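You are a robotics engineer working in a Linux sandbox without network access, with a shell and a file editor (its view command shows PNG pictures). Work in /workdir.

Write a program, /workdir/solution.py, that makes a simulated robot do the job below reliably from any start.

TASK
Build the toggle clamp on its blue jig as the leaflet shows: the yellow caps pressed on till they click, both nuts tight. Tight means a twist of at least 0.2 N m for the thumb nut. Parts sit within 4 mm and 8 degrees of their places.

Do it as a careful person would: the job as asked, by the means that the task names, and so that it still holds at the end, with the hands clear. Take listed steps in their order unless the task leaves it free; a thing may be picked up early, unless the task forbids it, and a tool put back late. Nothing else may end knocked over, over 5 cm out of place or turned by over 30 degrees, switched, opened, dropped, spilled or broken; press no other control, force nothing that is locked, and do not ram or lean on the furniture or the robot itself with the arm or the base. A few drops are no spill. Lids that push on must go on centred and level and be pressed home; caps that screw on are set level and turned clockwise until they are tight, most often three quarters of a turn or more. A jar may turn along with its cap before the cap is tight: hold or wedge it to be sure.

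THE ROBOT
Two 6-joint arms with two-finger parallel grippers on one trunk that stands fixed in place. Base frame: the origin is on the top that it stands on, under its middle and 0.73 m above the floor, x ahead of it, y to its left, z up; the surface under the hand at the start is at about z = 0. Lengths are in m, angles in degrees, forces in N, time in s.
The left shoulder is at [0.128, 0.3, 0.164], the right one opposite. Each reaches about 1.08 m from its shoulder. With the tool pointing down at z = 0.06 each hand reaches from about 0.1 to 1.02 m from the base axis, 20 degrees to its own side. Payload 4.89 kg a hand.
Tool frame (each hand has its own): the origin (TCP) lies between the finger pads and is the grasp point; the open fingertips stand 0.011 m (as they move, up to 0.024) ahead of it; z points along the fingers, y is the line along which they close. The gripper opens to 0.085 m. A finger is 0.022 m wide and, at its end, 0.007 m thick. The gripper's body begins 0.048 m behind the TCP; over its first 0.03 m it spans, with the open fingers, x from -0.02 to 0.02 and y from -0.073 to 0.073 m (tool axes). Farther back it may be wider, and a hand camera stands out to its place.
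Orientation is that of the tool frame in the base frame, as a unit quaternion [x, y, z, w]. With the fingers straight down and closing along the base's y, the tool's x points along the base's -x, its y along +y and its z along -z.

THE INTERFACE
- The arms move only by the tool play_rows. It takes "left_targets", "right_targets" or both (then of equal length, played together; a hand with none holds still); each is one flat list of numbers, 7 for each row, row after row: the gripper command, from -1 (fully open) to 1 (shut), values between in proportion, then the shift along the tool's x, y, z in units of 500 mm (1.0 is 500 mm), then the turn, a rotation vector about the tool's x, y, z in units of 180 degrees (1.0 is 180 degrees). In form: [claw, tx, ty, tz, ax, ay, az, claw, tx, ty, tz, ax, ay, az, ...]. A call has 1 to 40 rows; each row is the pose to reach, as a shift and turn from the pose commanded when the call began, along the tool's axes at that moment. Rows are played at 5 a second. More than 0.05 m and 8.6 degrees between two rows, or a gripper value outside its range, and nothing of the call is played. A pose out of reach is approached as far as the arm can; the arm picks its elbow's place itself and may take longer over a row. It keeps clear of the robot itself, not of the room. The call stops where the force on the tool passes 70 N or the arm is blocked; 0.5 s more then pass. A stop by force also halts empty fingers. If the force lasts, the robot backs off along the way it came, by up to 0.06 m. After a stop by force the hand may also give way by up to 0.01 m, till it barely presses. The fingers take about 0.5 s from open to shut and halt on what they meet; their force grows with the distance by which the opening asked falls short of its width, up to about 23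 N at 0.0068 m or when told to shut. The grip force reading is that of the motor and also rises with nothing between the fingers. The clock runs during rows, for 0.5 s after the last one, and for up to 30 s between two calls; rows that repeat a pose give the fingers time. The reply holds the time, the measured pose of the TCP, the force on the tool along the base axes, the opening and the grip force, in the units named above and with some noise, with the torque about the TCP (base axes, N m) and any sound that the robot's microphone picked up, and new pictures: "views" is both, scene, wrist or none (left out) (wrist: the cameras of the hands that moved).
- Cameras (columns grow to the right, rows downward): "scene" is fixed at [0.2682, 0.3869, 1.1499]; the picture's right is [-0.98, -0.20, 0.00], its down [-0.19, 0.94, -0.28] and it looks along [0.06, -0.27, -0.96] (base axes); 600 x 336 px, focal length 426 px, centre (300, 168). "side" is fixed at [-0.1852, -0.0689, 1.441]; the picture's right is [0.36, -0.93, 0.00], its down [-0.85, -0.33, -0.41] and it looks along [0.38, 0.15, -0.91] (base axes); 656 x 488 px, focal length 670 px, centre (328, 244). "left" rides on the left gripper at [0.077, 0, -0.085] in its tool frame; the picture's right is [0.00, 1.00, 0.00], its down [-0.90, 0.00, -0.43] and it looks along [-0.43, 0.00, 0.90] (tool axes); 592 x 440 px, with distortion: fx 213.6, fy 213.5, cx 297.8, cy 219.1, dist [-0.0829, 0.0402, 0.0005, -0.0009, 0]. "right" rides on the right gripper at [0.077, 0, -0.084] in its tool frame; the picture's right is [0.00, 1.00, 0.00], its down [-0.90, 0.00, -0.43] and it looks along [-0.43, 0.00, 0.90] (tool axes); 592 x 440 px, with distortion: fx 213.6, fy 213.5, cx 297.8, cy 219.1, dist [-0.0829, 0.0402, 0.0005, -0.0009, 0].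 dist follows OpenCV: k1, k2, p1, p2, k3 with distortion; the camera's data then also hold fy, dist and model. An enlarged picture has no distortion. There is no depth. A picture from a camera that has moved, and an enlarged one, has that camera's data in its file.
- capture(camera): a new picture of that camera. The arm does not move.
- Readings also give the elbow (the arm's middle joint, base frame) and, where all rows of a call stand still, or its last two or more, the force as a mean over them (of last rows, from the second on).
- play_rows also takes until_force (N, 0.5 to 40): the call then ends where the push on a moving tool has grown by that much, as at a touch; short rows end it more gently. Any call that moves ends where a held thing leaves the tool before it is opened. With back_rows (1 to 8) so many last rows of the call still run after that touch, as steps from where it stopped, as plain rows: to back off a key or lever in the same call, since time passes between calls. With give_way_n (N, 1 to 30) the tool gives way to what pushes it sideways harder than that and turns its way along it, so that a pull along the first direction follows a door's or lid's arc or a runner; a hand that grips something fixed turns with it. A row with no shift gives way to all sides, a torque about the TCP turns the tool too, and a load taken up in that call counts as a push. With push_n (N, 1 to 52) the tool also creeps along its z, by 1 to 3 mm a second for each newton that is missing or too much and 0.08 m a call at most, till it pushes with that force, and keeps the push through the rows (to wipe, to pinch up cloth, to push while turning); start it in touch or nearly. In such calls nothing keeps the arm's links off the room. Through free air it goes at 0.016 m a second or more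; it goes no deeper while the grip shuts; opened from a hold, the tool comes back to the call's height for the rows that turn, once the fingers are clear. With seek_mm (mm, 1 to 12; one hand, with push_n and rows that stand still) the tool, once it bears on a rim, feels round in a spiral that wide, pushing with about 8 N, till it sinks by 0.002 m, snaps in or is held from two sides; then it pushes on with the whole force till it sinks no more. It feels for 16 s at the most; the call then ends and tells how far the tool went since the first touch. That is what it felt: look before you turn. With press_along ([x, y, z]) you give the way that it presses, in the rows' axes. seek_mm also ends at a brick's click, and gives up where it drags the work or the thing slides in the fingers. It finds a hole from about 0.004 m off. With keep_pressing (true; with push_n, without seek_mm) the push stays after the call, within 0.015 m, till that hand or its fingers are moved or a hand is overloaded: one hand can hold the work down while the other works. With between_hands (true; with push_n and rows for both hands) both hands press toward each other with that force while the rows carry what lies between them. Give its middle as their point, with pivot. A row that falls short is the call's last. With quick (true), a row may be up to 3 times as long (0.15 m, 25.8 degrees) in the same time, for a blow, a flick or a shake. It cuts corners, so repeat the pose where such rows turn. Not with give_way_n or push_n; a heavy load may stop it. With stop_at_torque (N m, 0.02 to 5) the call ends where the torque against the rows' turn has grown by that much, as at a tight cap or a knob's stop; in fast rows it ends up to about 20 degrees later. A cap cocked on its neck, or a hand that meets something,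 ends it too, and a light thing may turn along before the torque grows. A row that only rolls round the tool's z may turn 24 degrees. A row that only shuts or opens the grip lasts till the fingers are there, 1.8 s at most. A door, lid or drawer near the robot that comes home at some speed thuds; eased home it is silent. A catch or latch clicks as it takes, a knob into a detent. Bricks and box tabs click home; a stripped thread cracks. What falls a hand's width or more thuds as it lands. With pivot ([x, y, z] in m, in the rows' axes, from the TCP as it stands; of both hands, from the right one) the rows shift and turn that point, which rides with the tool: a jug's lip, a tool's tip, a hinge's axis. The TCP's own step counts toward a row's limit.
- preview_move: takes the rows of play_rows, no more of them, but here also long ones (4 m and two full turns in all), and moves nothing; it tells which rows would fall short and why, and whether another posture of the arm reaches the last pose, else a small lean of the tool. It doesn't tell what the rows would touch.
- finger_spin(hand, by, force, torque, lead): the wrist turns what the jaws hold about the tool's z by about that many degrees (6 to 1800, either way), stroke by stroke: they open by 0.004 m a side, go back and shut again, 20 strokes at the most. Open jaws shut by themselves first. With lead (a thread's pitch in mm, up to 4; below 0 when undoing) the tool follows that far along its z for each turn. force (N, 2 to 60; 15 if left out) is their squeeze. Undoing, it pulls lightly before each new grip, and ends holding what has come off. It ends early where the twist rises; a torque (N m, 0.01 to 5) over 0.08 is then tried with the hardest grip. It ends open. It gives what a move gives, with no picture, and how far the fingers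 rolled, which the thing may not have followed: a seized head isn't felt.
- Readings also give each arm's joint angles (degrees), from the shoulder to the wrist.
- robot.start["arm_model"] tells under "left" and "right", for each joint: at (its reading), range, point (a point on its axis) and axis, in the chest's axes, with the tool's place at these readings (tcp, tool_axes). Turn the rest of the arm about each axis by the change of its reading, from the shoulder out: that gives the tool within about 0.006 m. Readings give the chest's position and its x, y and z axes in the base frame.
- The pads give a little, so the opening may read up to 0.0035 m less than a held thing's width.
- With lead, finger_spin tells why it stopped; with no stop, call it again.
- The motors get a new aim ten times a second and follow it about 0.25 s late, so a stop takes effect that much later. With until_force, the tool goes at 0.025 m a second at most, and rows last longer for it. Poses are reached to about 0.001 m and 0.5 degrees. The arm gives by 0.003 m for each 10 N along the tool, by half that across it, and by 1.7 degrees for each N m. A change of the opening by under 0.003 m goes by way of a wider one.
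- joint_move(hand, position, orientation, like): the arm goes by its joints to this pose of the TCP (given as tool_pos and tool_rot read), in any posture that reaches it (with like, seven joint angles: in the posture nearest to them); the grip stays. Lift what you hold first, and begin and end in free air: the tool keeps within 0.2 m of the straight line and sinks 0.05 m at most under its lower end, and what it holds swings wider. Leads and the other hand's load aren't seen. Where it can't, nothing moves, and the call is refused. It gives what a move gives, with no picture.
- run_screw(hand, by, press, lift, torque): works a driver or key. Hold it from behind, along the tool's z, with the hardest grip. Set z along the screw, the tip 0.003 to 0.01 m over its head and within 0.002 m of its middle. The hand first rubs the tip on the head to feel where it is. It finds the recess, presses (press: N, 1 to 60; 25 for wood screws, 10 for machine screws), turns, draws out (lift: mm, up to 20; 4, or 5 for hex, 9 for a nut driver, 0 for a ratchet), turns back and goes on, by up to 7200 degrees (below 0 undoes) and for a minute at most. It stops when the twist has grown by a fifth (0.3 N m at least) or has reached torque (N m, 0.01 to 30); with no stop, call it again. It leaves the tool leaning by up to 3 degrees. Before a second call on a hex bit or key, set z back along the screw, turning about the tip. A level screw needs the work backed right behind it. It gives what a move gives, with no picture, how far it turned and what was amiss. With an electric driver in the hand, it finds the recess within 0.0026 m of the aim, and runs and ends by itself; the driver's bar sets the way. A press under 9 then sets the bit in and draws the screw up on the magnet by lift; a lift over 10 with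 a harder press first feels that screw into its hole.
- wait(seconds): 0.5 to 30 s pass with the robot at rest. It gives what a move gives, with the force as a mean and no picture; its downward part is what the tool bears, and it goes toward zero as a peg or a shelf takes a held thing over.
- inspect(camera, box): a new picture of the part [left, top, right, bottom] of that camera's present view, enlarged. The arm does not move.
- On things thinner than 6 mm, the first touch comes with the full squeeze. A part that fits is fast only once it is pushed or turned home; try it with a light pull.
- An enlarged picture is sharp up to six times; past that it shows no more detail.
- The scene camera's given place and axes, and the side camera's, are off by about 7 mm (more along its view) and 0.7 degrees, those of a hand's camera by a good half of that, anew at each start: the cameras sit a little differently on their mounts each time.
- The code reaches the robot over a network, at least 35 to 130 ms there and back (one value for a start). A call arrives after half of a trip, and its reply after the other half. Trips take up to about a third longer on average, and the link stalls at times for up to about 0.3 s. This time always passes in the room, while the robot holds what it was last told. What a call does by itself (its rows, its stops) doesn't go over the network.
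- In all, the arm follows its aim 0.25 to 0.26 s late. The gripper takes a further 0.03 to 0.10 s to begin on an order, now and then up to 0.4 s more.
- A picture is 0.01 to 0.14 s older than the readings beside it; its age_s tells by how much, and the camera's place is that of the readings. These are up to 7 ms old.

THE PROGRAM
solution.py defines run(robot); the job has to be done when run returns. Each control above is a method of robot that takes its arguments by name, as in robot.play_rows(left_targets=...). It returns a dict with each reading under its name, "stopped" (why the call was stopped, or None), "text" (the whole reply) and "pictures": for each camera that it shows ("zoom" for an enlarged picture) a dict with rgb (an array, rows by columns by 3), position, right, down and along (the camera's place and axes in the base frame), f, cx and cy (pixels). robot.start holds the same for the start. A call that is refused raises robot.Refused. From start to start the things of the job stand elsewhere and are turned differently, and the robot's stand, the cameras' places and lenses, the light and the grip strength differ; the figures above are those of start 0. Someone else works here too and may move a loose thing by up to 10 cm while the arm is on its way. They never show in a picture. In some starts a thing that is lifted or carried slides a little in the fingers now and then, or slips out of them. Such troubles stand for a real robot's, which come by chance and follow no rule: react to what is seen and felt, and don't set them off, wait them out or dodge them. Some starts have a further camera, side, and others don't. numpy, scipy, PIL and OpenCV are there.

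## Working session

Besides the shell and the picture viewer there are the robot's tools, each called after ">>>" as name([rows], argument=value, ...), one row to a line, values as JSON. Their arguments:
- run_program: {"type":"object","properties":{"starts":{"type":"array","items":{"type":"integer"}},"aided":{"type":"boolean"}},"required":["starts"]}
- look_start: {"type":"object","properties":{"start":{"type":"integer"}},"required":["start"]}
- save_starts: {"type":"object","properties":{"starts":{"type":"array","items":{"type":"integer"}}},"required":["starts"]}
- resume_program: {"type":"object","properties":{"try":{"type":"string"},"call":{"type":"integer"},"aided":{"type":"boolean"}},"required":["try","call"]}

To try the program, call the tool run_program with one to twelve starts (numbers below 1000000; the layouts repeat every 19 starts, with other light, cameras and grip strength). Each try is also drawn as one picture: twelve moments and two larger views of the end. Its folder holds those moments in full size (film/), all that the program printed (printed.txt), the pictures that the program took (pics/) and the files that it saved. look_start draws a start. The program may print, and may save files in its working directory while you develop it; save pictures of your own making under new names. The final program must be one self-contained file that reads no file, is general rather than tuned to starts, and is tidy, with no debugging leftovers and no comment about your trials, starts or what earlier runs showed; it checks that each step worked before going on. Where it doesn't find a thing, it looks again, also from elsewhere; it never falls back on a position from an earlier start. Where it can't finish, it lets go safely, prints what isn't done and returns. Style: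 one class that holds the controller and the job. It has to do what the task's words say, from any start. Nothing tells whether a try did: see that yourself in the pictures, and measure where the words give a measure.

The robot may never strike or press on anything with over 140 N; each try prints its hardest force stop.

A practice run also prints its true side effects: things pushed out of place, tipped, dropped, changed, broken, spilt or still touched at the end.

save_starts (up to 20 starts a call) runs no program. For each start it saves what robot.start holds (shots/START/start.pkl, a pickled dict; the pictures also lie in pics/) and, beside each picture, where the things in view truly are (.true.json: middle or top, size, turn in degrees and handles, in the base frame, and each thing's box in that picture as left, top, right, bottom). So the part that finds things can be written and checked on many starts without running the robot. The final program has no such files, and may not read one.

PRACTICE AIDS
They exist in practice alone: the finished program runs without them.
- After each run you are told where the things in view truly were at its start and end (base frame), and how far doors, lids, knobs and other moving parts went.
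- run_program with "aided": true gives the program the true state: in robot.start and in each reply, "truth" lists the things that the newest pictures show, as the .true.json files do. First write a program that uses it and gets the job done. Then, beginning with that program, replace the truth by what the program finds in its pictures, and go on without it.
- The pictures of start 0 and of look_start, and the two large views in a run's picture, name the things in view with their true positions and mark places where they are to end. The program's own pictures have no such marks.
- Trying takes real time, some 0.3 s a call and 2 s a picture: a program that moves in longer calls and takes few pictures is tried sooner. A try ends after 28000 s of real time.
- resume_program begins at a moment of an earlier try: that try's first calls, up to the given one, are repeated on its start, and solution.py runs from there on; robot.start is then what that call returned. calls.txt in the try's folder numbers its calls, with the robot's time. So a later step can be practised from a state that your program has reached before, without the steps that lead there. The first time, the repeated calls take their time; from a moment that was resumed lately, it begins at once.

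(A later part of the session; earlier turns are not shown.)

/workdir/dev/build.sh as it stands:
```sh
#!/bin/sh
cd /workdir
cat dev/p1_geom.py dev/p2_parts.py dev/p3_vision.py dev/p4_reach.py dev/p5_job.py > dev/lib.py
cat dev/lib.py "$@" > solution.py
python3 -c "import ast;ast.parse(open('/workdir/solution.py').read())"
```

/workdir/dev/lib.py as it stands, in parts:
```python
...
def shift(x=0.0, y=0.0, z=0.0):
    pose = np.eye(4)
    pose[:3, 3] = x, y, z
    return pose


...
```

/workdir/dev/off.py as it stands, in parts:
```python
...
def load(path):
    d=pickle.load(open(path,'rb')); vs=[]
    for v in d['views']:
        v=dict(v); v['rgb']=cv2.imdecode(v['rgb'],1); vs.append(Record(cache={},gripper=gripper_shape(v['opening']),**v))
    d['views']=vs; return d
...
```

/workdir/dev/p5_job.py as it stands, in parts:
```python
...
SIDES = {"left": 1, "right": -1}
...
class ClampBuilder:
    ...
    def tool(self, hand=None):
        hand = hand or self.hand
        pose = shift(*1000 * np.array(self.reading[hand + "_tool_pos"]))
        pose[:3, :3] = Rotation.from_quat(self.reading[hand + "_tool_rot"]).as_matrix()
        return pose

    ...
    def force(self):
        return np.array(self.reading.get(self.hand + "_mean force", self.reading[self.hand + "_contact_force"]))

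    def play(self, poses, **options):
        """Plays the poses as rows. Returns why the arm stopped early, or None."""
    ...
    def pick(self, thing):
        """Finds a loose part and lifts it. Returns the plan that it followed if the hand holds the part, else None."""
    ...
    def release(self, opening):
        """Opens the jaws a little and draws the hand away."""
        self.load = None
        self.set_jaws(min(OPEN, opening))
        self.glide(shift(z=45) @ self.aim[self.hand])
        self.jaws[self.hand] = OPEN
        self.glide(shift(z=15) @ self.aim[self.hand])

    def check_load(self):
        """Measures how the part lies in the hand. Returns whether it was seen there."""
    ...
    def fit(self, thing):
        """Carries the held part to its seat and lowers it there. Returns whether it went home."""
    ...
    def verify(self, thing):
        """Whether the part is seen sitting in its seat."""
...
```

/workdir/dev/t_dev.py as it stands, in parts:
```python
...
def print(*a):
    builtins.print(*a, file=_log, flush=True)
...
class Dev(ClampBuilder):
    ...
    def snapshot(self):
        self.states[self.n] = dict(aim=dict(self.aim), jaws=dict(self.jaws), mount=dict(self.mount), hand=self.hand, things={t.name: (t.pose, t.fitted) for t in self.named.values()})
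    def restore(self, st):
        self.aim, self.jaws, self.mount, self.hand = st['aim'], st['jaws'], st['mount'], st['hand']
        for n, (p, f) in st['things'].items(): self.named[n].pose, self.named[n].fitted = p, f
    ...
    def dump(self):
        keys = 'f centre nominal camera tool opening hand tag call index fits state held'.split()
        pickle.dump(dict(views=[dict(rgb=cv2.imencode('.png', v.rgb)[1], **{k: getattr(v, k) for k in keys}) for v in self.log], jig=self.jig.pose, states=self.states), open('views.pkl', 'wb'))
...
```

```bash
cd /workdir; head -c 29000 dev/p5_job.py
```

```text
# ---------------------------------------------------------------- the job

SIDES = {"left": 1, "right": -1}
OTHER = {"left": "right", "right": "left"}
OPEN = 85
MARGIN = 6.0
HOVER = 55
LENS = shift(77, 0, -85) @ turn(-25.5 * Y) @ turn(90 * Z)
POLE = spheres(((0, 0, 10), (0, 0, 50), 50, 2), ((-20, 0, 100), (48, 0, 100), 32, 3), ((-8, 0, 90), (-170, 0, 740), 28, 22),
               ((-130, -40, 850), (-130, 40, 850), 65, 2))

# The workplace in the jig's frame: raised flats as middle, half size and height, then the walls and the leaflet.
FLATS = [((30, 60.5), (380, 160), BOARD_TOP), ((30, 37.4), (134.4, 96.9), JIG_TOP)]
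SIDE_WALL, BACK_WALL, LEAFLET_END, LEAFLET_FOOT = -595, 437, -40, 237

# The leaflet's steps: the part, its height over the jig, how far above that it first meets its pins, and what locates it.
STEPS = [("foot", foot_shape, 0, 9, [("jig", LEFT_STUD), ("jig", RIGHT_STUD)]),
         ("arm", arm_shape, 5, 40, [("foot", LEFT_STUD), ("jig", 0.8 * ARM_END)]),
         ("link", link_shape, 5, 40, [("foot", RIGHT_STUD), ("jig", LINK_PIN)]),
         ("handle", handle_shape, 15, 19, [("arm", ARM_PIN), ("link", LINK_PIN)]),
         ("left cap", cap_shape, 27, 9, [("arm", ARM_PIN)]),
         ("right cap", cap_shape, 27, 9, [("link", LINK_PIN)]),
         ("strap", strap_shape, 17, 28, [("foot", LEFT_STUD), ("foot", RIGHT_STUD)]),
         ("left nut", nut_shape, 33.5, 11.5, [("foot", LEFT_STUD)]),
         ("right nut", nut_shape, 33.5, 11.5, [("foot", RIGHT_STUD)])]


class ClampBuilder:
    """Finds the kit with the hand cameras and puts the clamp together, part by part."""

    def __init__(self, robot):
        self.robot, self.reading = robot, robot.start
        chest = np.array(robot.start["chest position"])
        self.arm = {hand: arm_figures(robot.start["arm_model"][hand], chest) for hand in SIDES}
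        self.aim = {hand: self.tool(hand) for hand in SIDES}
        self.jaws = dict.fromkeys(SIDES, OPEN)
        self.mount = dict.fromkeys(SIDES, np.eye(4))
        self.hand, self.load = "right", None
        self.jig = Record(name="jig", part=jig_shape(), pose=None, fitted=True)
        shapes = {make: make() for _, make, *_ in STEPS}
        self.things = [Record(name=name, part=shapes[make], level=level, rise=rise, anchors=anchors, pose=None, fitted=False)
                       for name, make, level, rise, anchors in STEPS]
        self.named = {thing.name: thing for thing in [self.jig, *self.things]}
        self.mirages = []

    # ------------------------------------------------------------ moving

    def call(self, control, **arguments):
        reply = getattr(self.robot, control)(**arguments)
        if "left_tool_pos" in reply:
            self.reading = reply
        return reply

    def tool(self, hand=None):
        hand = hand or self.hand
        pose = shift(*1000 * np.array(self.reading[hand + "_tool_pos"]))
        pose[:3, :3] = Rotation.from_quat(self.reading[hand + "_tool_rot"]).as_matrix()
        return pose

    def width(self):
        return 1000 * self.reading[self.hand + "_gripper_width"]

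    def force(self):
        return np.array(self.reading.get(self.hand + "_mean force", self.reading[self.hand + "_contact_force"]))

    def play(self, poses, **options):
        """Plays the poses as rows. Returns why the arm stopped early, or None."""
        hand = self.hand
        for first in range(0, len(poses), 20):
            batch = poses[first:first + 20]
            steps = [inverse(self.aim[hand]) @ pose for pose in batch]
            rows = [np.r_[1 - 2 * self.jaws[hand] / OPEN, step[:3, 3] / 500, rotation_vector(step) / 180] for step in steps]
            stopped = self.call("play_rows", **{hand + "_targets": np.concatenate(rows).tolist()}, **options)["stopped"]
            if stopped and "row's line" in stopped:
                line = [pose for a, b in zip([self.aim[hand], *batch], batch) for pose in [a, *straight(a, b, 0.1)]]
                self.aim[hand] = min(line, key=lambda pose: length((pose - self.tool())[:3, 3]))
            else:
                self.aim[hand] = self.tool() if stopped else batch[-1]
            if stopped:
                return stopped
        return None

    def set_jaws(self, opening):
        self.jaws[self.hand] = opening
        self.play([self.aim[self.hand]])

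    def parking(self, hand):
        return hand_down(self.arm[hand].base + (320, -135 * SIDES[hand], 440))

    def obstacles(self, hand, tool):
        """The pole and an arm, as spheres."""
        joints = posture(self.arm[hand], tool)
        return POLE if joints is None else np.vstack([POLE, *arm_spheres(self.arm[hand], tool, joints)])

    def clearance(self, hand, tool, obstacles):
        """The arm's least distance from itself, the obstacles and the room; below zero where it can't go."""
        joints = posture(self.arm[hand], tool)
        if joints is None or abs(joints.roll) > 170 or abs(joints.bearing) > 160:
            return -100.0
        inner, middle, outer = arm_spheres(self.arm[hand], tool, joints)
        moving = np.vstack([inner[6:], middle, outer])
        gaps = [gap(outer, inner), gap(outer[7:], middle[:11]), gap(moving, obstacles), (moving[:-1, 2] - moving[:-1, 3]).min()]
        if self.load:
            carried = apply(tool @ self.load.held, self.load.thing.part.points[::60])
            gaps.append(gap(np.c_[carried, np.zeros(len(carried))], np.vstack([inner, obstacles])))
        if self.jig.pose is not None:
            (x, y, _), z, radius = apply(inverse(self.jig.pose), moving[:, :3]).T, moving[:, 2], moving[:, 3]
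            leaflet = np.maximum.reduce([0.866 * (LEAFLET_FOOT - y) + 0.5 * z, x - LEAFLET_END, z - 270])
            gaps += [(np.minimum(x - SIDE_WALL, BACK_WALL - y) - radius).min() - 3, (leaflet - radius)[:-1].min()]
        return min(gaps)

    def safe_height(self, tool):
        """The height at which a hand turned like this, and what it holds, pass over everything on the bench."""
        lowest = (gripper_shape(round(self.width())).points @ tool[2, :3]).min()
        if self.load:
            lowest = min(lowest, (apply(self.load.held, self.load.thing.part.points) @ tool[2, :3]).min())
        tops = [apply(pose, part.points)[:, 2].max() for part, pose in self.bodies()]
        return max([58.0, *tops]) + 12 - lowest

    def route(self, goal):
        """Poses that lead over the things on the bench to the goal with the arm clear, or None."""
        hand, arm, start = self.hand, self.arm[self.hand], self.aim[self.hand]
        obstacles = self.obstacles(OTHER[hand], self.aim[OTHER[hand]])
        if self.clearance(hand, goal, obstacles) < MARGIN / 2:
            return None
        least = min(MARGIN / 2, self.clearance(hand, start, obstacles)) - 1
        height = max(self.safe_height(start), self.safe_height(goal))
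        raised = [placed_at(pose, (*pose[:2, 3], max(pose[2, 3], height))) for pose in (start, goal)]
        hubs = [hand_down(arm.base + (x, -y * SIDES[hand], z), yaw)
                for x, y, z in ((330, 230, 0), (380, 120, 160), (300, 380, 60)) for yaw in (0, 90, -90)]
        for stops in [[]] + [[hub] for hub in hubs]:
            stops = [raised[0], *stops, raised[1]]
            poses = straight(start, raised[0], 30) + raised[:1] if start[2, 3] < height else []
            poses += [pose for a, b in zip(stops, stops[1:]) for pose in sweep(arm, a, b)]
            poses += raised[1:] + straight(raised[1], goal, 30) if goal[2, 3] < height else []
            if all(self.clearance(hand, pose, obstacles) > least for pose in poses):
                return poses
        return None

    def travel(self, goal):
        """Moves through free air to the goal. Returns whether the hand got there."""
        for _ in range(3):
            poses = self.route(goal)
            if poses is None or self.play(poses + [goal]):
                return False
            error = inverse(goal) @ self.tool()
            if length(error[:3, 3]) < 2.5 and length(rotation_vector(error)) < 1:
                # The arm lands with some scatter, so one reading corrects the commanded pose only in part.
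                self.aim[self.hand] = goal @ shift(*0.3 * error[:3, 3]) @ turn(0.3 * rotation_vector(error))
                return True
            self.aim[self.hand] = self.tool()
        return False

    def glide(self, goal, step=10.0, **options):
        """A short straight move. Returns why the arm stopped early, or None."""
        return self.play(straight(self.aim[self.hand], goal, step), **options)

    def park(self):
        goal = self.parking(self.hand)
        return length((self.aim[self.hand] - goal)[:3, 3]) < 20 or self.travel(goal)

    def use(self, hand):
        """Makes this the working hand, with the other one parked."""
        self.hand = OTHER[hand]
        if not self.park():
            raise RuntimeError(f"the {self.hand} arm could not be parked")
        self.hand = hand

    # ------------------------------------------------------------ the bench

    def ground(self, points, grow=0.0):
        """The height of the table, the board or the jig under the points."""
        local = apply(inverse(self.jig.pose), points)[:, :2]
        return np.max([top * (np.abs(local - middle) < np.add(half, grow)).all(1) for middle, half, top in FLATS], axis=0)

    def bodies(self, but=None):
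        """The shape and pose of each thing that is known to lie on the bench."""
        return [(thing.part, thing.pose) for thing in self.named.values() if thing.pose is not None and thing is not but]

    def surroundings(self, point, but):
        """Points on the ground and on the other things round a point."""
        grid = np.c_[np.mgrid[-150:151:3, -150:151:3].reshape(2, -1).T + point[:2], np.zeros(101 ** 2)]
        grid[:, 2] = self.ground(grid, 2.5)
        things = np.vstack([apply(pose, part.points) for part, pose in self.bodies(but)])
        things = things[(things[:, 2] > self.ground(things) + 1) & (np.abs(things - point) < 150).all(1)]
        return Record(ground=grid, things=things)

    def overlaps(self, part, pose, bodies):
        """Whether the part would take up the room of one of the bodies."""
        points = apply(pose, part.points[::1 + len(part.points) // 200])
        near = [apply(place, body.points[::3]) for body, place in bodies if body is not self.jig.part
                and length(apply(place, body.centre) - apply(pose, part.centre)) < body.radius + part.radius]
        return bool(near) and (cdist(points, np.vstack(near)).min(1) < 5).mean() > 0.35

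    def seat(self, thing):
        """Where the part belongs, by the parts that locate it."""
        found = np.array([apply(self.named[host].pose, flat(point)) for host, point in thing.anchors])
        drawn = np.array([flat(point) for _, point in thing.anchors]) * (len(found) > 1)
        yaw = heading(found[-1] - found[0]) - heading(drawn[-1] - drawn[0])
        return shift(*found.mean(0)[:2], JIG_TOP + thing.level) @ turn(yaw * Z) @ shift(*-drawn.mean(0))

    # ------------------------------------------------------------ looking

    def look(self, point, radius):
        """An enlarged picture of the room round a point."""
        lens, tool = self.robot.start["pictures"][self.hand], self.tool()
        local, size = apply(inverse(tool @ LENS), point), np.array(lens["rgb"].shape[1::-1])
        half = size / size[1] * np.clip(lens["f"] * radius / local[2], size[1] / 12, size[1] / 2)
        middle = np.clip(local[:2] / local[2] * lens["f"] + (lens["cx"], lens["cy"]), half, size - half)
        box = np.r_[middle - half, middle + half].round().tolist()
        picture = self.call("inspect", camera=self.hand, box=box)["pictures"]["zoom"]
        axes = Rotation.from_matrix(np.c_[picture["right"], picture["down"], picture["along"]])
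        tool[:3, :3] = axes.as_matrix() @ LENS[:3, :3].T
        return Record(rgb=picture["rgb"], f=picture["f"], centre=np.array([picture["cx"], picture["cy"]]) - 0.5, cache={},
                      nominal=tool @ LENS, camera=tool @ LENS @ self.mount[self.hand], tool=tool,
                      gripper=gripper_shape(round(self.width())))

    def look_from(self, point, radius, distance, yaw, pitch=0):
        """Looks at a point from this side, or from the nearest that the hand can take. Returns the view, or None."""
        back = shift(0.18 * distance - LENS[0, 3], 0, -distance - LENS[2, 3])
        for aside, lean in itertools.product((0, 30, -30, 180, 60, -60, 90, -90, 135, -135), (0, -15, 15)):
            if self.travel(hand_down(point, yaw + aside, pitch + lean) @ back):
                return self.look(point, radius)
        return None

    def find_jig(self):
        jig = self.jig.part
        for hand, point in (("right", (330, 0, 0)), ("left", (330, 200, 0)), ("right", (330, -250, 0)), ("right", (450, 0, 0))):
            self.use(hand)
            view = self.look_from(point, 400, 420, 0)
            poses = [refine(jig, pose, [view], (8, 6, 4, 3, 2, 2), (20, 20, 3, 0.5, 0.5, 10))
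                     for pose in (match_outline(view, jig, np.eye(4), BOARD_TOP, 4, 4) if view else [])]
            for pose in sorted(poses, key=lambda pose: -likeness(jig, pose, view))[:1]:
                if likeness(jig, pose, view) > 0.4:
                    return shift(*pose[:2, 3], JIG_TOP) @ turn(heading(pose[:3, 0]) * Z)
        raise RuntimeError("the jig was not found")

    def survey(self, nudge=(0, 0)):
        """Views of the working hand's side of the bench."""
        side, ahead = SIDES[self.hand], heading(self.jig.pose[:3, 1])
        points = [apply(self.jig.pose, (30 - side * out + nudge[0], 35 + nudge[1], -20)) for out in (30, 190, 350)]
        views = [self.look_from(point, 215, 370, ahead + 90 * side) for point in points]
        return [view for view in views if view]

    def calibrate(self, far_views):
        """Learns how the working hand's camera sits on its mount, from views of the jig."""
        jig, ahead = self.jig, heading(self.jig.pose[:3, 1])
        views = [self.look_from(apply(jig.pose, (x, y, 0)), 90, 195, ahead + yaw * SIDES[self.hand], pitch)
                 for x, y, yaw, pitch in ((30, 50, 140, -10), (-10, 30, 60, 12), (30, 20, 0, -25), (70, 50, -70, 12))]
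        views = [view for view in views if view]
        if len(views) >= 3:
            jig.pose, self.mount[self.hand] = calibrate_camera(jig.part, jig.pose, views + far_views)
        if len(views) < 3 or min(edge_support(jig.part, jig.pose, view) for view in views) < 0.4:
            raise RuntimeError(f"the {self.hand} camera's views of the jig don't agree")

    def sightings(self, part, view, rests, cell):
        """Rough poses at which the view seems to show the part, each set on the ground."""
        poses = [pose for rest in rests for pose in match_outline(view, part, rest, BOARD_TOP / 2, cell, 3)]
        clouds = [apply(pose, part.points) for pose in poses]
        return [toward_camera(view, part, pose, np.median(self.ground(points)) - points[:, 2].min())
                for pose, points in zip(poses, clouds)]

    def misfit(self, part, pose):
        """How far a part would have to rise (or sink, below zero) to lie on the ground. On the jig it may lie higher."""
        points = apply(pose, part.points)
        sunk, afloat = (self.ground(points, -3) - points[:, 2]).max(), (points[:, 2] - self.ground(points, 3)).min()
        return max(0.0, sunk) - max(0.0, afloat) * (self.ground(points).max() < JIG_TOP)

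    def credit(self, thing, pose, views):
        """How well the views bear out this pose of a loose part, and whether the part could lie like that."""
        part, others = thing.part, [(other.part, other.pose) for other in self.things if other.fitted]
        if self.overlaps(part, pose, self.bodies(thing)):
            return 0.0
        doubt = 1 + (self.misfit(part, pose) / (12 if len(views) == 1 else 5)) ** 2
        return np.mean([likeness(part, pose, view, others) for view in views]) / doubt

    def search(self, thing, views):
        """The likeliest pose of a loose part in wide views, or None."""
        part, best, best_score = thing.part, None, 0.35
        for rests in (part.rests[:1], part.rests[1:]):
            for view in views if best_score < 0.62 else []:
                key = part.name, rests[0].tobytes()
                if key not in view.cache:
                    view.cache[key] = [refine(part, pose, [view], (4, 3, 2, 1.5, 1, 1), (10, 10, 3, 10, 10, 10))
                                       for pose in self.sightings(part, view, rests, 2.5)]
                for pose in view.cache[key]:
                    refuted = sum(seen is part and length(apply(pose, part.centre) - at) < 25 for seen, at in self.mirages)
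                    score = self.credit(thing, pose, [view]) * 0.7 ** refuted
                    if score > best_score:
                        best, best_score = toward_camera(view, part, pose, self.misfit(part, pose)), score
        return best

    def take_stock(self, views):
        """Finds all loose parts anew, the large ones first."""
        loose = [thing for thing in self.things if not thing.fitted]
        for thing in loose:
            thing.pose = None
        for thing in sorted(loose, key=lambda thing: ("handle", "foot", "arm", "link", "nut", "cap", "strap").index(thing.part.name)):
            thing.pose = self.search(thing, views)

    def best_fit(self, thing, poses, views):
        """Fits a loose part from each of the poses and from their look-alikes. Returns the best pose and its credit."""
        part, others = thing.part, [(other.part, other.pose) for other in self.things if other.fitted]

        def best_of(starts):
            fits = [refine(part, pose, views, (5, 4, 3, 2, 1.5, 1, 0.7, 0.5), (10, 10, 5, 15, 15, 15), others) for pose in starts]
            return max(((pose, self.credit(thing, pose, views)) for pose in fits), key=lambda fit: fit[1])
        pose, _ = best_of(poses)
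        middle = apply(pose, part.centre)
        turns = [0 * Z, 180 * Z, 180 * pose[:3, 0], 12 * X, -12 * X, 12 * Y, -12 * Y]
        return best_of([turn(vector, middle) @ pose for vector in turns])

    def examine(self, thing):
        """Looks closely at where a loose part was last seen. Returns the view if the part is there."""
        part, middle = thing.part, apply(thing.pose, thing.part.centre)
        plan = self.plan(thing)
        nearest = min(SIDES, key=lambda hand: abs(length((middle - self.arm[hand].base)[:2]) - 450) - 150 * (hand == self.hand))
        self.use(plan.hand if plan else nearest)
        yaw = heading(-plan.pick[:3, 0]) if plan else 0
        now = heading(-self.aim[self.hand][:3, 0])
        view = self.look_from(middle, part.radius + 35, 170 + part.radius, yaw + np.copysign(100, wrap(now - yaw)), -12)
        if view is None:
            return None
        pose, score = self.best_fit(thing, [thing.pose], [view])
        if score < 0.7:
            pose, score = self.best_fit(thing, [pose, *self.sightings(part, view, part.rests, 1.5)], [view])
        if score < 0.42:
            self.mirages.append((part, middle))
            return None
        thing.pose = toward_camera(view, part, pose, self.misfit(part, pose))
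        return view

    def locate(self, thing):
        """Finds a loose part: where it was, then round there, then all over the bench. Returns a close view of it."""
        for attempt in range(5):
            if attempt == 1 and thing.pose is not None:
                view = self.look_from(apply(thing.pose, thing.part.centre), 190, 330, heading(-self.aim[self.hand][:3, 0]))
                thing.pose = self.search(thing, [view] if view else [])
            elif attempt:
                views = []
                for hand in (self.hand, OTHER[self.hand]):
                    self.use(hand)
                    views += self.survey([(0, 0), (0, 0), (70, -70), (-70, 50)][attempt - 1])
                self.take_stock(views)
            view = self.examine(thing) if thing.pose is not None else None
            if view:
                return view
        raise RuntimeError(f"the {thing.name} was not found")

    # ------------------------------------------------------------ planning

    def hand_cost(self, hand, tool, width, around):
        """How awkward it is to have the hand there with its jaws round this width; infinite where it can't be."""
        lean = angle_between(tool[:3, 2], -Z)
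        if lean > 58:
            return np.inf
        obstacles = self.obstacles(OTHER[hand], self.parking(OTHER[hand]))
        room = min(self.clearance(hand, pose, obstacles) for pose in (tool, tool @ shift(z=-HOVER), shift(z=90) @ tool))
        if room < MARGIN:
            return np.inf
        floor, things = (hand_gap(apply(inverse(tool), points), width, width + 7) for points in (around.ground, around.things))
        if min(floor, things) < 0.8:
            return np.inf
        return lean / 10 + max(0, 30 - room) / 6 + max(0, 5 - things)

    def handiest(self, hand, part, pose, way, around):
        """The best tool pose for holding a part at this pose in this way, and its cost."""
        tools = [variant @ inverse(way.held) for variant in alike(part, pose)]
        costs = [self.hand_cost(hand, tool, way.width, around) + abs(wrap(heading(-tool[:3, 0]) - heading(-self.aim[hand][:3, 0]))) / 200
                 for tool in tools]
        return tools[np.argmin(costs)], min(costs)

    def plan(self, thing):
        """The best way to pick a part up so that the same hand can fit it, or None."""
        part, seat = thing.part, self.seat(thing)
        here, there = (self.surroundings(apply(pose, part.centre), thing) for pose in (thing.pose, seat))
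        best = Record(cost=np.inf)
        for way, hand in itertools.product(holds(part, True), SIDES):
            cost = way.cost + 2 * (hand != self.hand)
            if cost < best.cost:
                pick, picking = self.handiest(hand, part, thing.pose, way, here)
                cost += picking
            if cost < best.cost:
                cost += self.handiest(hand, part, seat, way, there)[1]
            if cost < best.cost:
                best = Record(cost=cost, hand=hand, pick=pick, width=way.width, fits=True)
        return best if np.isfinite(best.cost) else None

    # ------------------------------------------------------------ handling

    def holding(self):
        return self.load is not None and abs(self.width() - self.load.width + 1) < 4

    def pick(self, thing):
        """Finds a loose part and lifts it. Returns the plan that it followed if the hand holds the part, else None."""
        part, views = thing.part, [self.locate(thing)]
        for _ in range(3):
            plan = self.plan(thing)
            if plan is None:
                raise RuntimeError(f"there is no way to take hold of the {thing.name}")
            self.use(plan.hand)
            if not self.travel(plan.pick @ shift(z=-HOVER)):
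                return None
            views.append(self.look(apply(thing.pose, part.centre), part.radius + 12))
            expected, (pose, score) = thing.pose, self.best_fit(thing, [thing.pose], views)
            if min(score, self.credit(thing, pose, views[-1:])) < 0.38:
                return None
            thing.pose = pose
            plan = self.plan(thing)
            if plan and plan.hand == self.hand and apart(part, expected, pose) < 8:
                break
        else:
            return None
        return plan if self.grasp(thing, plan) else None

    def grasp(self, thing, plan):
        above = plan.pick @ shift(z=-HOVER)
        if length(rotation_vector(inverse(self.aim[self.hand]) @ above)) > 20 and not self.travel(above):
            return False
        around = self.surroundings(plan.pick[:3, 3], thing)
        points = apply(inverse(plan.pick), np.vstack([around.ground, around.things]))
        self.jaws[self.hand] = min(OPEN, plan.width + next((spare for spare in (18, 14, 10)
                                                            if hand_gap(points, plan.width, plan.width + spare) > 0.8), 7))
        self.glide(above)
        near = plan.pick @ shift(z=-18)
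        self.play(straight(above, near, 10) + straight(near, plan.pick, 2), until_force=4)
        if length((self.aim[self.hand] - plan.pick)[:3, 3]) < 2.5:
            self.set_jaws(0)
            self.load = Record(thing=thing, width=plan.width, held=inverse(self.tool()) @ thing.pose)
            self.load.held[1, 3] -= apply(self.load.held, apply(inverse(thing.pose), plan.pick[:3, 3]))[1]
            if self.holding():
                thing.pose = None
                return True
        self.release(plan.width + 14)
        return False

    def release(self, opening):
        """Opens the jaws a little and draws the hand away."""
        self.load = None
        self.set_jaws(min(OPEN, opening))
        self.glide(shift(z=45) @ self.aim[self.hand])
        self.jaws[self.hand] = OPEN
        self.glide(shift(z=15) @ self.aim[self.hand])

    def check_load(self):
        """Measures how the part lies in the hand. Returns whether it was seen there."""
        load, part, others = self.load, self.load.thing.part, self.bodies()
        view = self.look(apply(self.tool() @ load.held, part.centre), part.radius + 8)

        def fitted(slip):
            pose = view.tool @ slip @ load.held
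            for reaches in ((3, 2, 1.5), (1, 0.7, 0.5)):
                pose = refine(part, pose, [view], reaches, (1, 1, 1, 2, 2, 2), others)
            return pose, likeness(part, pose, view, others)
        pose, score = fitted(np.eye(4))
        if score < 0.6:
            slips = [shift(x, 0, z) @ turn(pitch * Y, (0, 0, 18))
                     for x, z, pitch in itertools.product((0, -5, 5), (0, 5), (0, -10, 10, -22, 22))]
            slid, slid_score = max(map(fitted, slips), key=lambda fit: fit[1])
            if slid_score > score + 0.08:
                pose, score = slid, slid_score
        if score > 0.3:
            load.held = inverse(view.tool) @ pose
        return score > 0.3

    def fit(self, thing):
        """Carries the held part to its seat and lowers it there. Returns whether it went home."""
        part, seat, load = thing.part, self.seat(thing), self.load
        around = self.surroundings(apply(seat, part.centre), thing)
        goal, cost = self.handiest(self.hand, part, seat, load, around)
        up = shift(z=thing.rise + 7)
        if not (np.isfinite(cost) and self.travel(up @ goal) and self.holding() and self.check_load()):
            return False
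        goal = min((variant @ inverse(load.held) for variant in alike(part, seat)),
                   key=lambda tool: length(rotation_vector(inverse(goal) @ tool)))
        self.glide(up @ goal)
        return self.insert(thing, goal)

    def insert(self, thing, goal):
        heights = np.r_[thing.rise + 3, np.arange(thing.rise + 1, thing.rise - 6, -1), np.arange(thing.rise - 6, 3, -2.5), np.arange(3, -2.1, -1)]
        stopped = self.play([shift(z=z) @ goal for z in heights], until_force=8)
        print(thing.name, "short", round(self.tool()[2, 3] - goal[2, 3], 2), self.force(), (self.tool() - goal)[:2, 3], stopped)
        return self.tool()[2, 3] - goal[2, 3] < 1.5

    def verify(self, thing):
        """Whether the part is seen sitting in its seat."""
        part, seat, others = thing.part, self.seat(thing), self.bodies(thing)
        view = self.look(apply(seat, part.centre), part.radius + 8)
        pose = refine(part, seat, [view], (3, 2, 1.5, 1, 0.7, 0.5), (3, 3, 3, 3, 3, 3), others)
        score = likeness(part, pose, view, others)
        print("  verify", round(score, 2), round(apart(part, pose, seat), 2), (inverse(seat) @ pose)[:3, 3], rotation_vector(inverse(seat) @ pose))
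        thing.pose = pose
        if score > 0.4 and apart(part, pose, seat) < 2.5:
            thing.pose = refine(part, seat, [view], (1.5, 1, 0.7, 0.5), (1, 1, 0.01, 0.01, 0.01, 1), others)
            thing.fitted = True
        return thing.fitted

    def build(self, thing):
        for _ in range(3):
            if self.pick(thing):
                self.fit(thing)
                self.release(self.load.width + 8)
                if self.verify(thing):
                    return
        raise RuntimeError(f"the {thing.name} could not be fitted")

    def prepare(self):
        self.jig.pose, views = self.find_jig(), []
        for hand in (self.hand, OTHER[self.hand]):
            self.use(hand)
            far_views = self.survey()
            self.calibrate(far_views)
            views += far_views
        self.take_stock(views)
```

```bash
cd /workdir; cat dev/t_dev.py dev/t_a.py dev/off.py dev/o_plan.py; ls runs runs/010_start1; tail -30 runs/010_start1/calls.txt; cat runs/010_start1/log.txt | tail -40
```

```text
import pickle, time, builtins, os
np.set_printoptions(suppress=True, precision=2, linewidth=200)
_log = open('log.txt', 'w')
def print(*a):
    builtins.print(*a, file=_log, flush=True)
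def pstr(part, pose):
    return 'None' if pose is None else f"{apply(pose, part.centre).round(1)} y{heading(pose[:3, 0]):.1f} t{angle_between(pose[:3, 2], Z):.1f}"
class Dev(ClampBuilder):
    def __init__(self, robot):
        super().__init__(robot); self.log = []; self.n = 0; self.states = {}
    def look(self, point, radius):
        import sys
        v = super().look(point, radius); v.opening = round(self.width()); v.hand = self.hand
        f = sys._getframe(1); f = f.f_back if f.f_code.co_name == 'look_from' else f
        v.tag = f.f_code.co_name; v.call = self.n; v.index = len(self.log); v.fits = []
        v.state = {t.name: t.pose for t in self.named.values()}; v.held = self.load and (self.load.thing.name, self.load.held)
        self.log.append(v); return v
    def call(self, control, **k):
        r = super().call(control, **k); self.n += 1
        if r.get('stopped'): print(f'   [{self.n}] STOP', control, r['stopped'][:110])
        for line in r.get('text', '').split('\n'):
            if 'sound' in line or 'heard' in line: print(f'   [{self.n}] SOUND', line)
        return r
    def travel(self, goal):
        n = self.n; ok = super().travel(goal)
        if not ok and self.n > n: print('   travel failed', self.hand, goal[:3, 3], heading(-goal[:3, 0]), self.tool()[:3, 3], self.reading['text'][-200:])
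        return ok
    def best_fit(self, thing, poses, views):
        p, s = super().best_fit(thing, poses, views); views[-1].fits.append((thing.name, p))
        print(f'   [{self.n}] fit v{views[-1].index} {views[-1].tag}', thing.name, len(poses), pstr(thing.part, p), f'{s:.2f}', np.array([likeness(thing.part, p, v) for v in views]))
        return p, s
    def take_stock(self, views):
        super().take_stock(views)
        print('stock', '; '.join(f'{t.name} {pstr(t.part, t.pose)}' for t in self.things if not t.fitted))
    def grasp(self, thing, plan):
        ok = super().grasp(thing, plan)
        print(f'   [{self.n}] grasp', thing.name, self.hand, f'cost {plan.cost:.1f} yaw {heading(-plan.pick[:3, 0]):.0f} lean {angle_between(plan.pick[:3, 2], -Z):.0f} w {self.width():.1f}', ok)
        return ok
    def check_load(self):
        h = self.load.held; ok = super().check_load(); v = self.log[-1]; part = self.load.thing.part
        v.fits.append((self.load.thing.name, v.tool @ self.load.held))
        print(f'   [{self.n}] load v{v.index}', ok, f'{likeness(part, v.tool @ self.load.held, v, self.bodies()):.2f}', apply(self.load.held, part.centre) - apply(h, part.centre), rotation_vector(self.load.held @ inverse(h)), f'w {self.width():.1f}')
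        return ok
    def verify(self, thing):
        ok = super().verify(thing); self.log[-1].fits.append((thing.name, thing.pose))
        print(f'   [{self.n}] verified v{self.log[-1].index}', thing.name, ok); return ok
    def snapshot(self):
        self.states[self.n] = dict(aim=dict(self.aim), jaws=dict(self.jaws), mount=dict(self.mount), hand=self.hand, things={t.name: (t.pose, t.fitted) for t in self.named.values()})
    def restore(self, st):
        self.aim, self.jaws, self.mount, self.hand = st['aim'], st['jaws'], st['mount'], st['hand']
        for n, (p, f) in st['things'].items(): self.named[n].pose, self.named[n].fitted = p, f
    def build(self, thing):
        self.snapshot(); print(f'[{self.n}] t={self.reading["clock"]} real={time.time() - T0:.0f} == {thing.name}'); super().build(thing)
    def dump(self):
        keys = 'f centre nominal camera tool opening hand tag call index fits state held'.split()
        pickle.dump(dict(views=[dict(rgb=cv2.imencode('.png', v.rgb)[1], **{k: getattr(v, k) for k in keys}) for v in self.log], jig=self.jig.pose, states=self.states), open('views.pkl', 'wb'))
T0 = time.time()
def run(robot):
    b = Dev(robot)
    try:
        b.prepare()
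        for t in b.things[:4]: b.build(t)
    except RuntimeError as e: print('FAILED', e)
    finally: b.snapshot(); print('end', b.n); b.dump()
import sys; sys.path.insert(0,'/workdir/dev')
from lib import *
import pickle, glob, json, time
np.set_printoptions(suppress=True,precision=2,linewidth=220)
def load(path):
    d=pickle.load(open(path,'rb')); vs=[]
    for v in d['views']:
        v=dict(v); v['rgb']=cv2.imdecode(v['rgb'],1); vs.append(Record(cache={},gripper=gripper_shape(v['opening']),**v))
    d['views']=vs; return d
def draw(view,items=(),k=2,others=()):
    im=cv2.resize(view.rgb,None,fx=k,fy=k,interpolation=cv2.INTER_CUBIC)
    cols=[(255,0,255),(0,255,0),(0,255,255),(255,128,0),(255,0,0)]
    for i,(part,pose) in enumerate(items):
        e=visible_edges(view,part,pose,others)[0]
        if len(e)==0: continue
        for p in project(view,apply(pose,e[:,:3]))[0]:
            q=(p+0.5)*k-0.5
            cv2.circle(im,(int(round(q[0]*16)),int(round(q[1]*16))),12,cols[i%5],-1,cv2.LINE_AA,4)
    return im
def sheet(ims,out,ncols,w=None):
    h=max(i.shape[0] for i in ims); ww=max(i.shape[1] for i in ims)
    ims=[np.pad(i,((0,h-i.shape[0]),(0,ww-i.shape[1]),(0,0))) for i in ims]
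    while len(ims)%ncols: ims.append(np.zeros_like(ims[0]))
    m=np.vstack([np.hstack(ims[i:i+ncols]) for i in range(0,len(ims),ncols)])
    if w: m=cv2.resize(m,None,fx=w/m.shape[1],fy=w/m.shape[1],interpolation=cv2.INTER_AREA)
    cv2.imwrite(out,m[...,::-1])
def truth(s):
    seen={}
    for f in glob.glob(f'/workdir/shots/{s%19}/pics/*.true.json'):
        for t in json.load(open(f))['things']: seen[(t['name'],tuple(t['centre']))]=t
    return [(n.split()[-1],1000*np.array(c),t['yaw'],t['tilt']) for (n,c),t in seen.items()]
PARTS={p.name:p for p in (foot_shape(),arm_shape(),link_shape(),handle_shape(),strap_shape(),cap_shape(),nut_shape())}
from off import *
for s in map(int,sys.argv[1:]):
    d=load(f'../tmp/survey{s}.pkl'); b=ClampBuilder(Record(start=pickle.load(open(f'../shots/{s}/start.pkl','rb')))); b.jig.pose=d['jig']
    t0=time.time(); b.take_stock([v for v in d['views'] if v.tag=='survey']); print(s,'stock',round(time.time()-t0))
    for t in b.things:
        t0=time.time(); p=b.plan(t) if t.pose is not None else None
        print('  ',t.name,t.pose is not None and (apply(t.pose,t.part.centre).round(),round(angle_between(t.pose[:3,2],Z))),p and (p.hand,round(p.cost,1),round(heading(-p.pick[:3,0])),round(angle_between(p.pick[:3,2],-Z))),f'{time.time()-t0:.1f}s')
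        t.pose=b.seat(t); t.fitted=True
runs:
002_start0
003_start0
004_start1
005_start4
006_start1
007_start1
008_start0
008_start12
009_start1
009_start2
009_start3
009_start4
009_start5
009_start6
009_start7
009_start8
009_start9
010_start1

runs/010_start1:
calls.txt
film
film.png
log.txt
pics
printed.txt
solution.py
views.pkl
74 174.4 s inspect
75 177.3 s play_rows
76 181.2 s play_rows
77 182.2 s play_rows
78 186.1 s play_rows
79 186.2 s inspect
80 187.1 s play_rows
81 191.8 s play_rows
82 193.8 s play_rows
83 194.8 s play_rows
84 196.4 s play_rows
85 197.9 s play_rows
86 198.0 s inspect
87 200.9 s play_rows
88 202.0 s play_rows
89 202.1 s inspect
90 213.2 s play_rows
91 215.0 s play_rows
92 215.1 s inspect
93 217.2 s play_rows
94 221.1 s play_rows
95 222.1 s play_rows
96 225.8 s play_rows
97 225.9 s inspect
98 226.8 s play_rows
99 231.1 s play_rows
100 232.1 s play_rows
101 233.7 s play_rows
102 235.2 s play_rows
103 235.3 s inspect
stock foot [179.5 134.1  28.3] y-60.2 t6.7; arm [321.9 386.6  26. ] y-127.8 t0.8; link [303.  260.8  27.2] y-146.4 t3.6; handle [ 533.2 -249.    15.4] y-95.2 t0.4; left cap [ 437.2 -202.5   16.5] y0.1 t2.1; right cap [480.2  35.4  16.3] y-0.3 t0.1; strap [ 393.7 -180.    19.3] y90.2 t5.5; left nut [501.4 -93.7  17.9] y-0.3 t7.0; right nut [ 330.9 -320.     9.4] y-13.1 t21.5
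[39] t=72.0 real=105 == foot
   [41] fit v15 examine foot 1 [179.1 134.3  27.8] y-60.0 t6.5 0.76 [0.76]
   [43] fit v16 pick foot 1 [179.4 134.4  28.5] y-60.3 t6.5 0.66 [0.7  0.62]
   [46] grasp foot left cost 2.3 yaw -60 lean 7 w 6.0 True
   [48] load v17 True 0.78 [ 0.04 -0.23  0.33] [ 0.23 -0.65 -0.1 ] w 6.0
foot short 0.07 [-0.2  0.9  1.7] [-0.18 -0.13] None
  verify 0.85 1.51 [ 0.41 -0.17 -1.35] [-0.02 -0.33  0.07]
   [54] verified v18 foot True
[54] t=129.4 real=157 == arm
   [56] fit v19 examine arm 1 [321.7 387.   24.9] y-127.9 t0.2 0.62 [0.62]
   [56] fit v19 examine arm 7 [321.7 387.   24.9] y-127.9 t0.2 0.62 [0.62]
   [58] fit v20 pick arm 1 [321.7 387.2  25.1] y-127.9 t0.3 0.61 [0.6  0.63]
   [61] grasp arm left cost 0.2 yaw 11 lean 0 w 18.1 True
   [63] load v21 True 0.82 [-0.27 -0.09  4.98] [-0.48  2.16 -0.11] w 18.1
arm short -0.49 [-0.8  0.1  2.2] [ 0.2 -0.3] None
  verify 0.7 0.67 [ 0.16  0.21 -0.59] [ 0.08  0.1  -0.05]
   [70] verified v22 arm True
[70] t=165.6 real=204 == link
   [72] fit v23 examine link 1 [302.8 260.   25. ] y-147.6 t0.3 0.81 [0.82]
   [74] fit v24 pick link 1 [302.6 259.8  25.5] y-147.6 t0.5 0.80 [0.75 0.85]
   [77] grasp link left cost 6.3 yaw -40 lean 1 w 17.9 True
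   [79] load v25 True 0.80 [-0.29 -0.08  1.07] [ 0.19 -0.43  0.06] w 17.9
link short -0.71 [-0.6 -0.4  3.4] [-0.33  0.12] None
  verify 0.87 0.97 [ 0.   -0.45  0.39] [-0.27 -0.04 -0.29]
   [86] verified v26 link True
[86] t=197.9 real=245 == handle
   [89] fit v27 examine handle 1 [ 532.6 -248.2   16. ] y-95.2 t1.6 0.68 [0.68]
   [89] fit v27 examine handle 10 [ 532.6 -248.2   16. ] y-95.2 t1.5 0.68 [0.68]
   [92] fit v28 pick handle 1 [ 532.4 -248.5   17.1] y-95.1 t1.3 0.65 [0.66 0.78]
   [95] grasp handle left cost 0.2 yaw -53 lean 1 w 22.1 True
   [97] load v29 True 0.64 [-0.06 -0.09  0.21] [-0.66  0.43  0.03] w 22.1
handle short 0.14 [-0.4  0.9  1.5] [-0.26  0.67] None
  verify 0.81 1.6 [-0.79 -0.28  1.16] [0.8  1.05 0.09]
   [103] verified v30 handle True
end 103
```

View /workdir/start0/pics/000_scene.png

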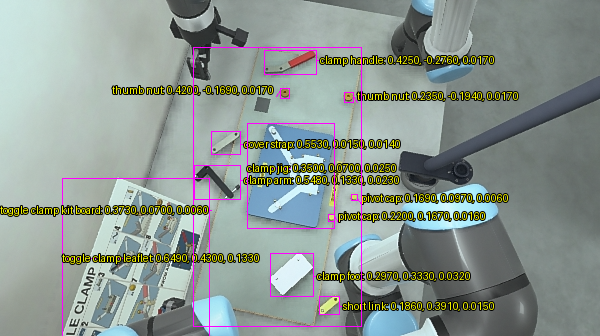

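```bash
cd /workdir; cat > dev/mkstate.py <<'E'
import sys,pickle,base64
d=pickle.load(open(f'/workdir/runs/{sys.argv[1]}/views.pkl','rb'))
print(sorted(d['states']),file=sys.stderr)
n=int(sys.argv[2])
open('/workdir/dev/t_state.py','w').write(f"import base64\nSTATE = pickle.loads(base64.b64decode({base64.b64encode(pickle.dumps(d['states'][n]))!r}))\nSTATE_N = {n}\n")
E
python3 dev/mkstate.py 010_start1 103
cat > dev/t_b.py <<'E'
def run(robot):
    b = Dev(robot); b.restore(STATE); b.n = STATE_N
    try:
        t = b.things[4]
        if b.pick(t):
            b.fit(t)
            goal = b.aim[b.hand]
            print(b.reading['text'])
            seat = b.seat(t)
            for f in (12, 20, 30, 38):
                s = b.play([shift(z=-z) @ b.aim[b.hand] for z in np.arange(1, 14, 0.7)], until_force=f)
                print('press', f, s, b.force(), (b.tool() @ b.load.held)[2, 3] - seat[2, 3]); print(b.reading['text'])
                b.check_load()
                if 'click' in b.reading['text']: break
            b.release(b.load.width + 8)
            b.verify(t)
    except RuntimeError as e: print('FAILED', e)
    finally: b.snapshot(); print('end', b.n); b.dump()
E
python3 - <<'E'
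import re
p='/workdir/dev/p5_job.py'; s=open(p).read()
s=s.replace("""        self.aim = {hand: self.tool(hand) for hand in SIDES}""","""        self.aim = {hand: self.tool(hand) for hand in SIDES}""")
open(p,'w').write(s)
E
grep -n "start\[" dev/p5_job.py; dev/build.sh dev/t_dev.py dev/t_state.py dev/t_b.py
```

```text
35:        chest = np.array(robot.start["chest position"])
36:        self.arm = {hand: arm_figures(robot.start["arm_model"][hand], chest) for hand in SIDES}
135:            poses = straight(start, raised[0], 30) + raised[:1] if start[2, 3] < height else []
208:        lens, tool = self.robot.start["pictures"][self.hand], self.tool()[39, 54, 70, 86, 103]
```

```bash
cd /workdir; cat > dev/mkstate.py <<'E'
import sys,pickle,base64,numpy as np
d=pickle.load(open(f'/workdir/runs/{sys.argv[1]}/views.pkl','rb'))
print(sorted(d['states']),file=sys.stderr)
n=int(sys.argv[2]); s=int(sys.argv[1].split('start')[1].split('_')[0])
st=d.get('start')
if st is None:
    st=pickle.load(open(f'/workdir/shots/{s}/start.pkl','rb'))
    st={'arm_model':st['arm_model'],'chest position':st['chest position'],'pictures':{h:{k:st['pictures'][h][k] for k in ('f','cx','cy')} for h in ('left','right')}}
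open('/workdir/dev/t_state.py','w').write(f"""import base64
STATE, START = pickle.loads(base64.b64decode({base64.b64encode(pickle.dumps((d['states'][n],st)))!r}))
def resumed(robot):
    class Wrap:
        def __getattr__(self, k): return getattr(robot, k)
    w = Wrap(); w.start = dict(robot.wait(seconds=0.5)); w.start.update(START)
    for p in w.start['pictures'].values(): p['rgb'] = np.zeros((440, 592, 3), np.uint8)
    b = Dev(w); b.restore(STATE); b.n = {n} + 1
    return b
""")
E
python3 dev/mkstate.py 010_start1 103
sed -i 's/b = Dev(robot); b.restore(STATE); b.n = STATE_N/b = resumed(robot)/' dev/t_b.py
python3 - <<'E'
p='/workdir/dev/t_dev.py'; s=open(p).read()
s=s.replace("jig=self.jig.pose, states=self.states)","jig=self.jig.pose, states=self.states,\n            start={'arm_model': self.robot.start['arm_model'], 'chest position': self.robot.start['chest position'], 'pictures': {h: {k: self.robot.start['pictures'][h][k] for k in ('f', 'cx', 'cy')} for h in SIDES}})")
open(p,'w').write(s)
E
dev/build.sh dev/t_dev.py dev/t_state.py dev/t_b.py
```

```text
[39, 54, 70, 86, 103]
```

>>> resume_program(try="010_start1", call=103)

```text
start 1: the program ran to its end; ended at 280 s after 24 calls; force stops 0; side effects: none; picture: runs/011_start1/film.png
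truly, at the start (base frame, m): clamp foot middle [0.179, 0.134, 0.028], turned -60.0 degrees; clamp arm middle [0.321, 0.387, 0.025], turned -128.0 degrees; short link middle [0.303, 0.26, 0.025], turned -148.0 degrees; clamp handle middle [0.533, -0.25, 0.017], turned -95.0 degrees; cover strap middle [0.393, -0.18, 0.018], turned -90.0 degrees; pivot cap middle [0.437, -0.203, 0.016], turned -7.0 degrees; pivot cap middle [0.48, 0.035, 0.016], turned -38.0 degrees; thumb nut middle [0.501, -0.094, 0.018], turned -91.0 degrees; thumb nut middle [0.331, -0.32, 0.009], turned -109.0 degrees; toggle clamp leaflet middle [0.648, 0.398, 0.133], turned -90.0 degrees; clamp jig middle [0.35, 0.07, 0.025], turned -90.0 degrees; toggle clamp kit board middle [0.373, 0.07, 0.006], turned -90.0 degrees
truly, at the end (base frame, m): clamp foot middle [0.298, 0.062, 0.047], turned -90.0 degrees; clamp arm middle [0.349, 0.137, 0.045], turned -90.0 degrees; short link middle [0.334, 0.032, 0.045], turned -89.0 degrees; clamp handle middle [0.386, 0.016, 0.047], turned -91.0 degrees; cover strap middle [0.393, -0.18, 0.018], turned -90.0 degrees; pivot cap middle [0.343, 0.077, 0.06], turned -5.0 degrees; pivot cap middle [0.48, 0.035, 0.016], turned -38.0 degrees; thumb nut middle [0.501, -0.094, 0.018], turned -91.0 degrees; thumb nut middle [0.331, -0.32, 0.009], turned -109.0 degrees; clamp jig middle [0.351, 0.07, 0.025], turned -90.0 degrees; toggle clamp kit board middle [0.373, 0.07, 0.006], turned -90.0 degrees; toggle clamp leaflet middle [0.648, 0.398, 0.133], turned -90.0 degrees
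```

```bash
cd /workdir; cat runs/011_start1/log.txt | cut -c1-400 | grep -v "joint angles\|elbow\|^right_\|chest"
```

```text
   [106] fit v0 examine left cap 1 [ 437.3 -202.8   15.4] y-2.1 t0.5 0.89 [0.9]
   [108] fit v1 pick left cap 1 [ 437.4 -202.6   14.8] y-4.1 t0.4 0.82 [0.88 0.89]
   [111] grasp left cap left cost 4.0 yaw 26 lean 0 w 15.5 True
   [113] load v2 True 0.76 [ 0.15 -0.16 -0.42] [-0.51  0.32 -0.18] w 15.5
left cap short 0.29 [-0.5  0.9  3.5] [-0.11 -0.18] None
clock: 260.1
left_tool_pos: [0.3423, 0.0777, 0.0806]
left_tool_rot: [-0.255, 0.967, -0.004, 0.005]
left_contact_force: [-0.5, 0.9, 3.5]
left_ft_torque: [0.05, 0.0, 0.01]
left_gripper_width: 0.0155
left_finger_force: 35.8
left joints allow a turn about the tool's z of: [230.0, -110.0]
head pan, tilt: [3.5, 63.0]
   [116] STOP play_rows stopped in row 7 (left hand): the force on the tool changed by as much as was asked; the commanded pose now li
   [116] SOUND heard: snap
press 12 stopped in row 7 (left hand): the force on the tool changed by as much as was asked; the commanded pose now lies on the row's line, as far along as the tool got [-0.3  0.8  1.5] -0.8115027833214938
clock: 262.1
left_tool_pos: [0.3424, 0.0779, 0.0795]
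left_tool_rot: [-0.256, 0.967, -0.004, 0.004]
left_contact_force: [-0.3, 0.8, 1.5]
left_ft_torque: [0.02, 0.02, -0.01]
left_gripper_width: 0.0155
left_finger_force: 35.7
left joints allow a turn about the tool's z of: [230.0, -110.0]
head pan, tilt: [3.5, 63.0]
heard: snap
stopped in row 7 (left hand): the force on the tool changed by as much as was asked; the commanded pose now lies on the row's line, as far along as the tool got
   [117] load v3 True 0.81 [-0.07  0.03  0.  ] [-0.41 -0.26  0.2 ] w 15.5
   [118] STOP play_rows stopped in row 10 (left hand): the force on the tool changed by as much as was asked; the commanded pose now l
press 20 stopped in row 10 (left hand): the force on the tool changed by as much as was asked; the commanded pose now lies on the row's line, as far along as the tool got [-0.2 -0.2  1.1] -0.9109075827917508
clock: 265.1
left_tool_pos: [0.3426, 0.0779, 0.0794]
left_tool_rot: [-0.255, 0.967, -0.004, 0.005]
left_contact_force: [-0.2, -0.2, 1.1]
left_ft_torque: [0.0, -0.03, -0.02]
left_gripper_width: 0.0155
left_finger_force: 36.0
left joints allow a turn about the tool's z of: [230.0, -110.0]
head pan, tilt: [3.5, 63.0]
stopped in row 10 (left hand): the force on the tool changed by as much as was asked; the commanded pose now lies on the row's line, as far along as the tool got
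   [119] load v4 True 0.82 [-0.12 -0.02  0.06] [ 0.02 -0.1   0.09] w 15.5
   [120] STOP play_rows stopped in row 19 (left hand): the force on the tool changed by as much as was asked; the commanded pose now l
   [120] SOUND heard: pop
press 30 stopped in row 19 (left hand): the force on the tool changed by as much as was asked; the commanded pose now lies on the row's line, as far along as the tool got [-1.5  0.7  5.7] -3.1740570372022745
clock: 270.1
left_tool_pos: [0.3431, 0.0779, 0.0772]
left_tool_rot: [-0.255, 0.967, -0.004, 0.005]
left_contact_force: [-1.5, 0.7, 5.7]
left_ft_torque: [-0.03, 0.01, -0.01]
left_gripper_width: 0.0155
left_finger_force: 36.2
left joints allow a turn about the tool's z of: [230.0, -110.0]
head pan, tilt: [3.5, 63.0]
heard: pop
stopped in row 19 (left hand): the force on the tool changed by as much as was asked; the commanded pose now lies on the row's line, as far along as the tool got
   [121] load v5 True 0.85 [-1.04 -0.06 -1.91] [ 0.38 -1.45  0.05] w 15.5
   [122] SOUND heard: snap
press 38 None [-4.7  4.  38.2] -2.351569308509468
clock: 274.7
left_tool_pos: [0.3428, 0.0778, 0.0761]
left_tool_rot: [-0.255, 0.967, -0.006, 0.005]
left_contact_force: [-4.7, 4.0, 38.2]
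left_ft_torque: [0.08, 0.2, 0.02]
left_gripper_width: 0.0155
left_finger_force: 35.8
left joints allow a turn about the tool's z of: [230.0, -110.0]
head pan, tilt: [3.5, 63.0]
heard: snap
   [123] load v6 True 0.83 [ 0.2   0.04 -0.33] [-0.06 -0.02  0.06] w 15.5
  verify 0.93 1.27 [-0.17 -0.4   1.19] [ 0.01 -0.12 -0.03]
   [127] verified v7 left cap True
end 127
```

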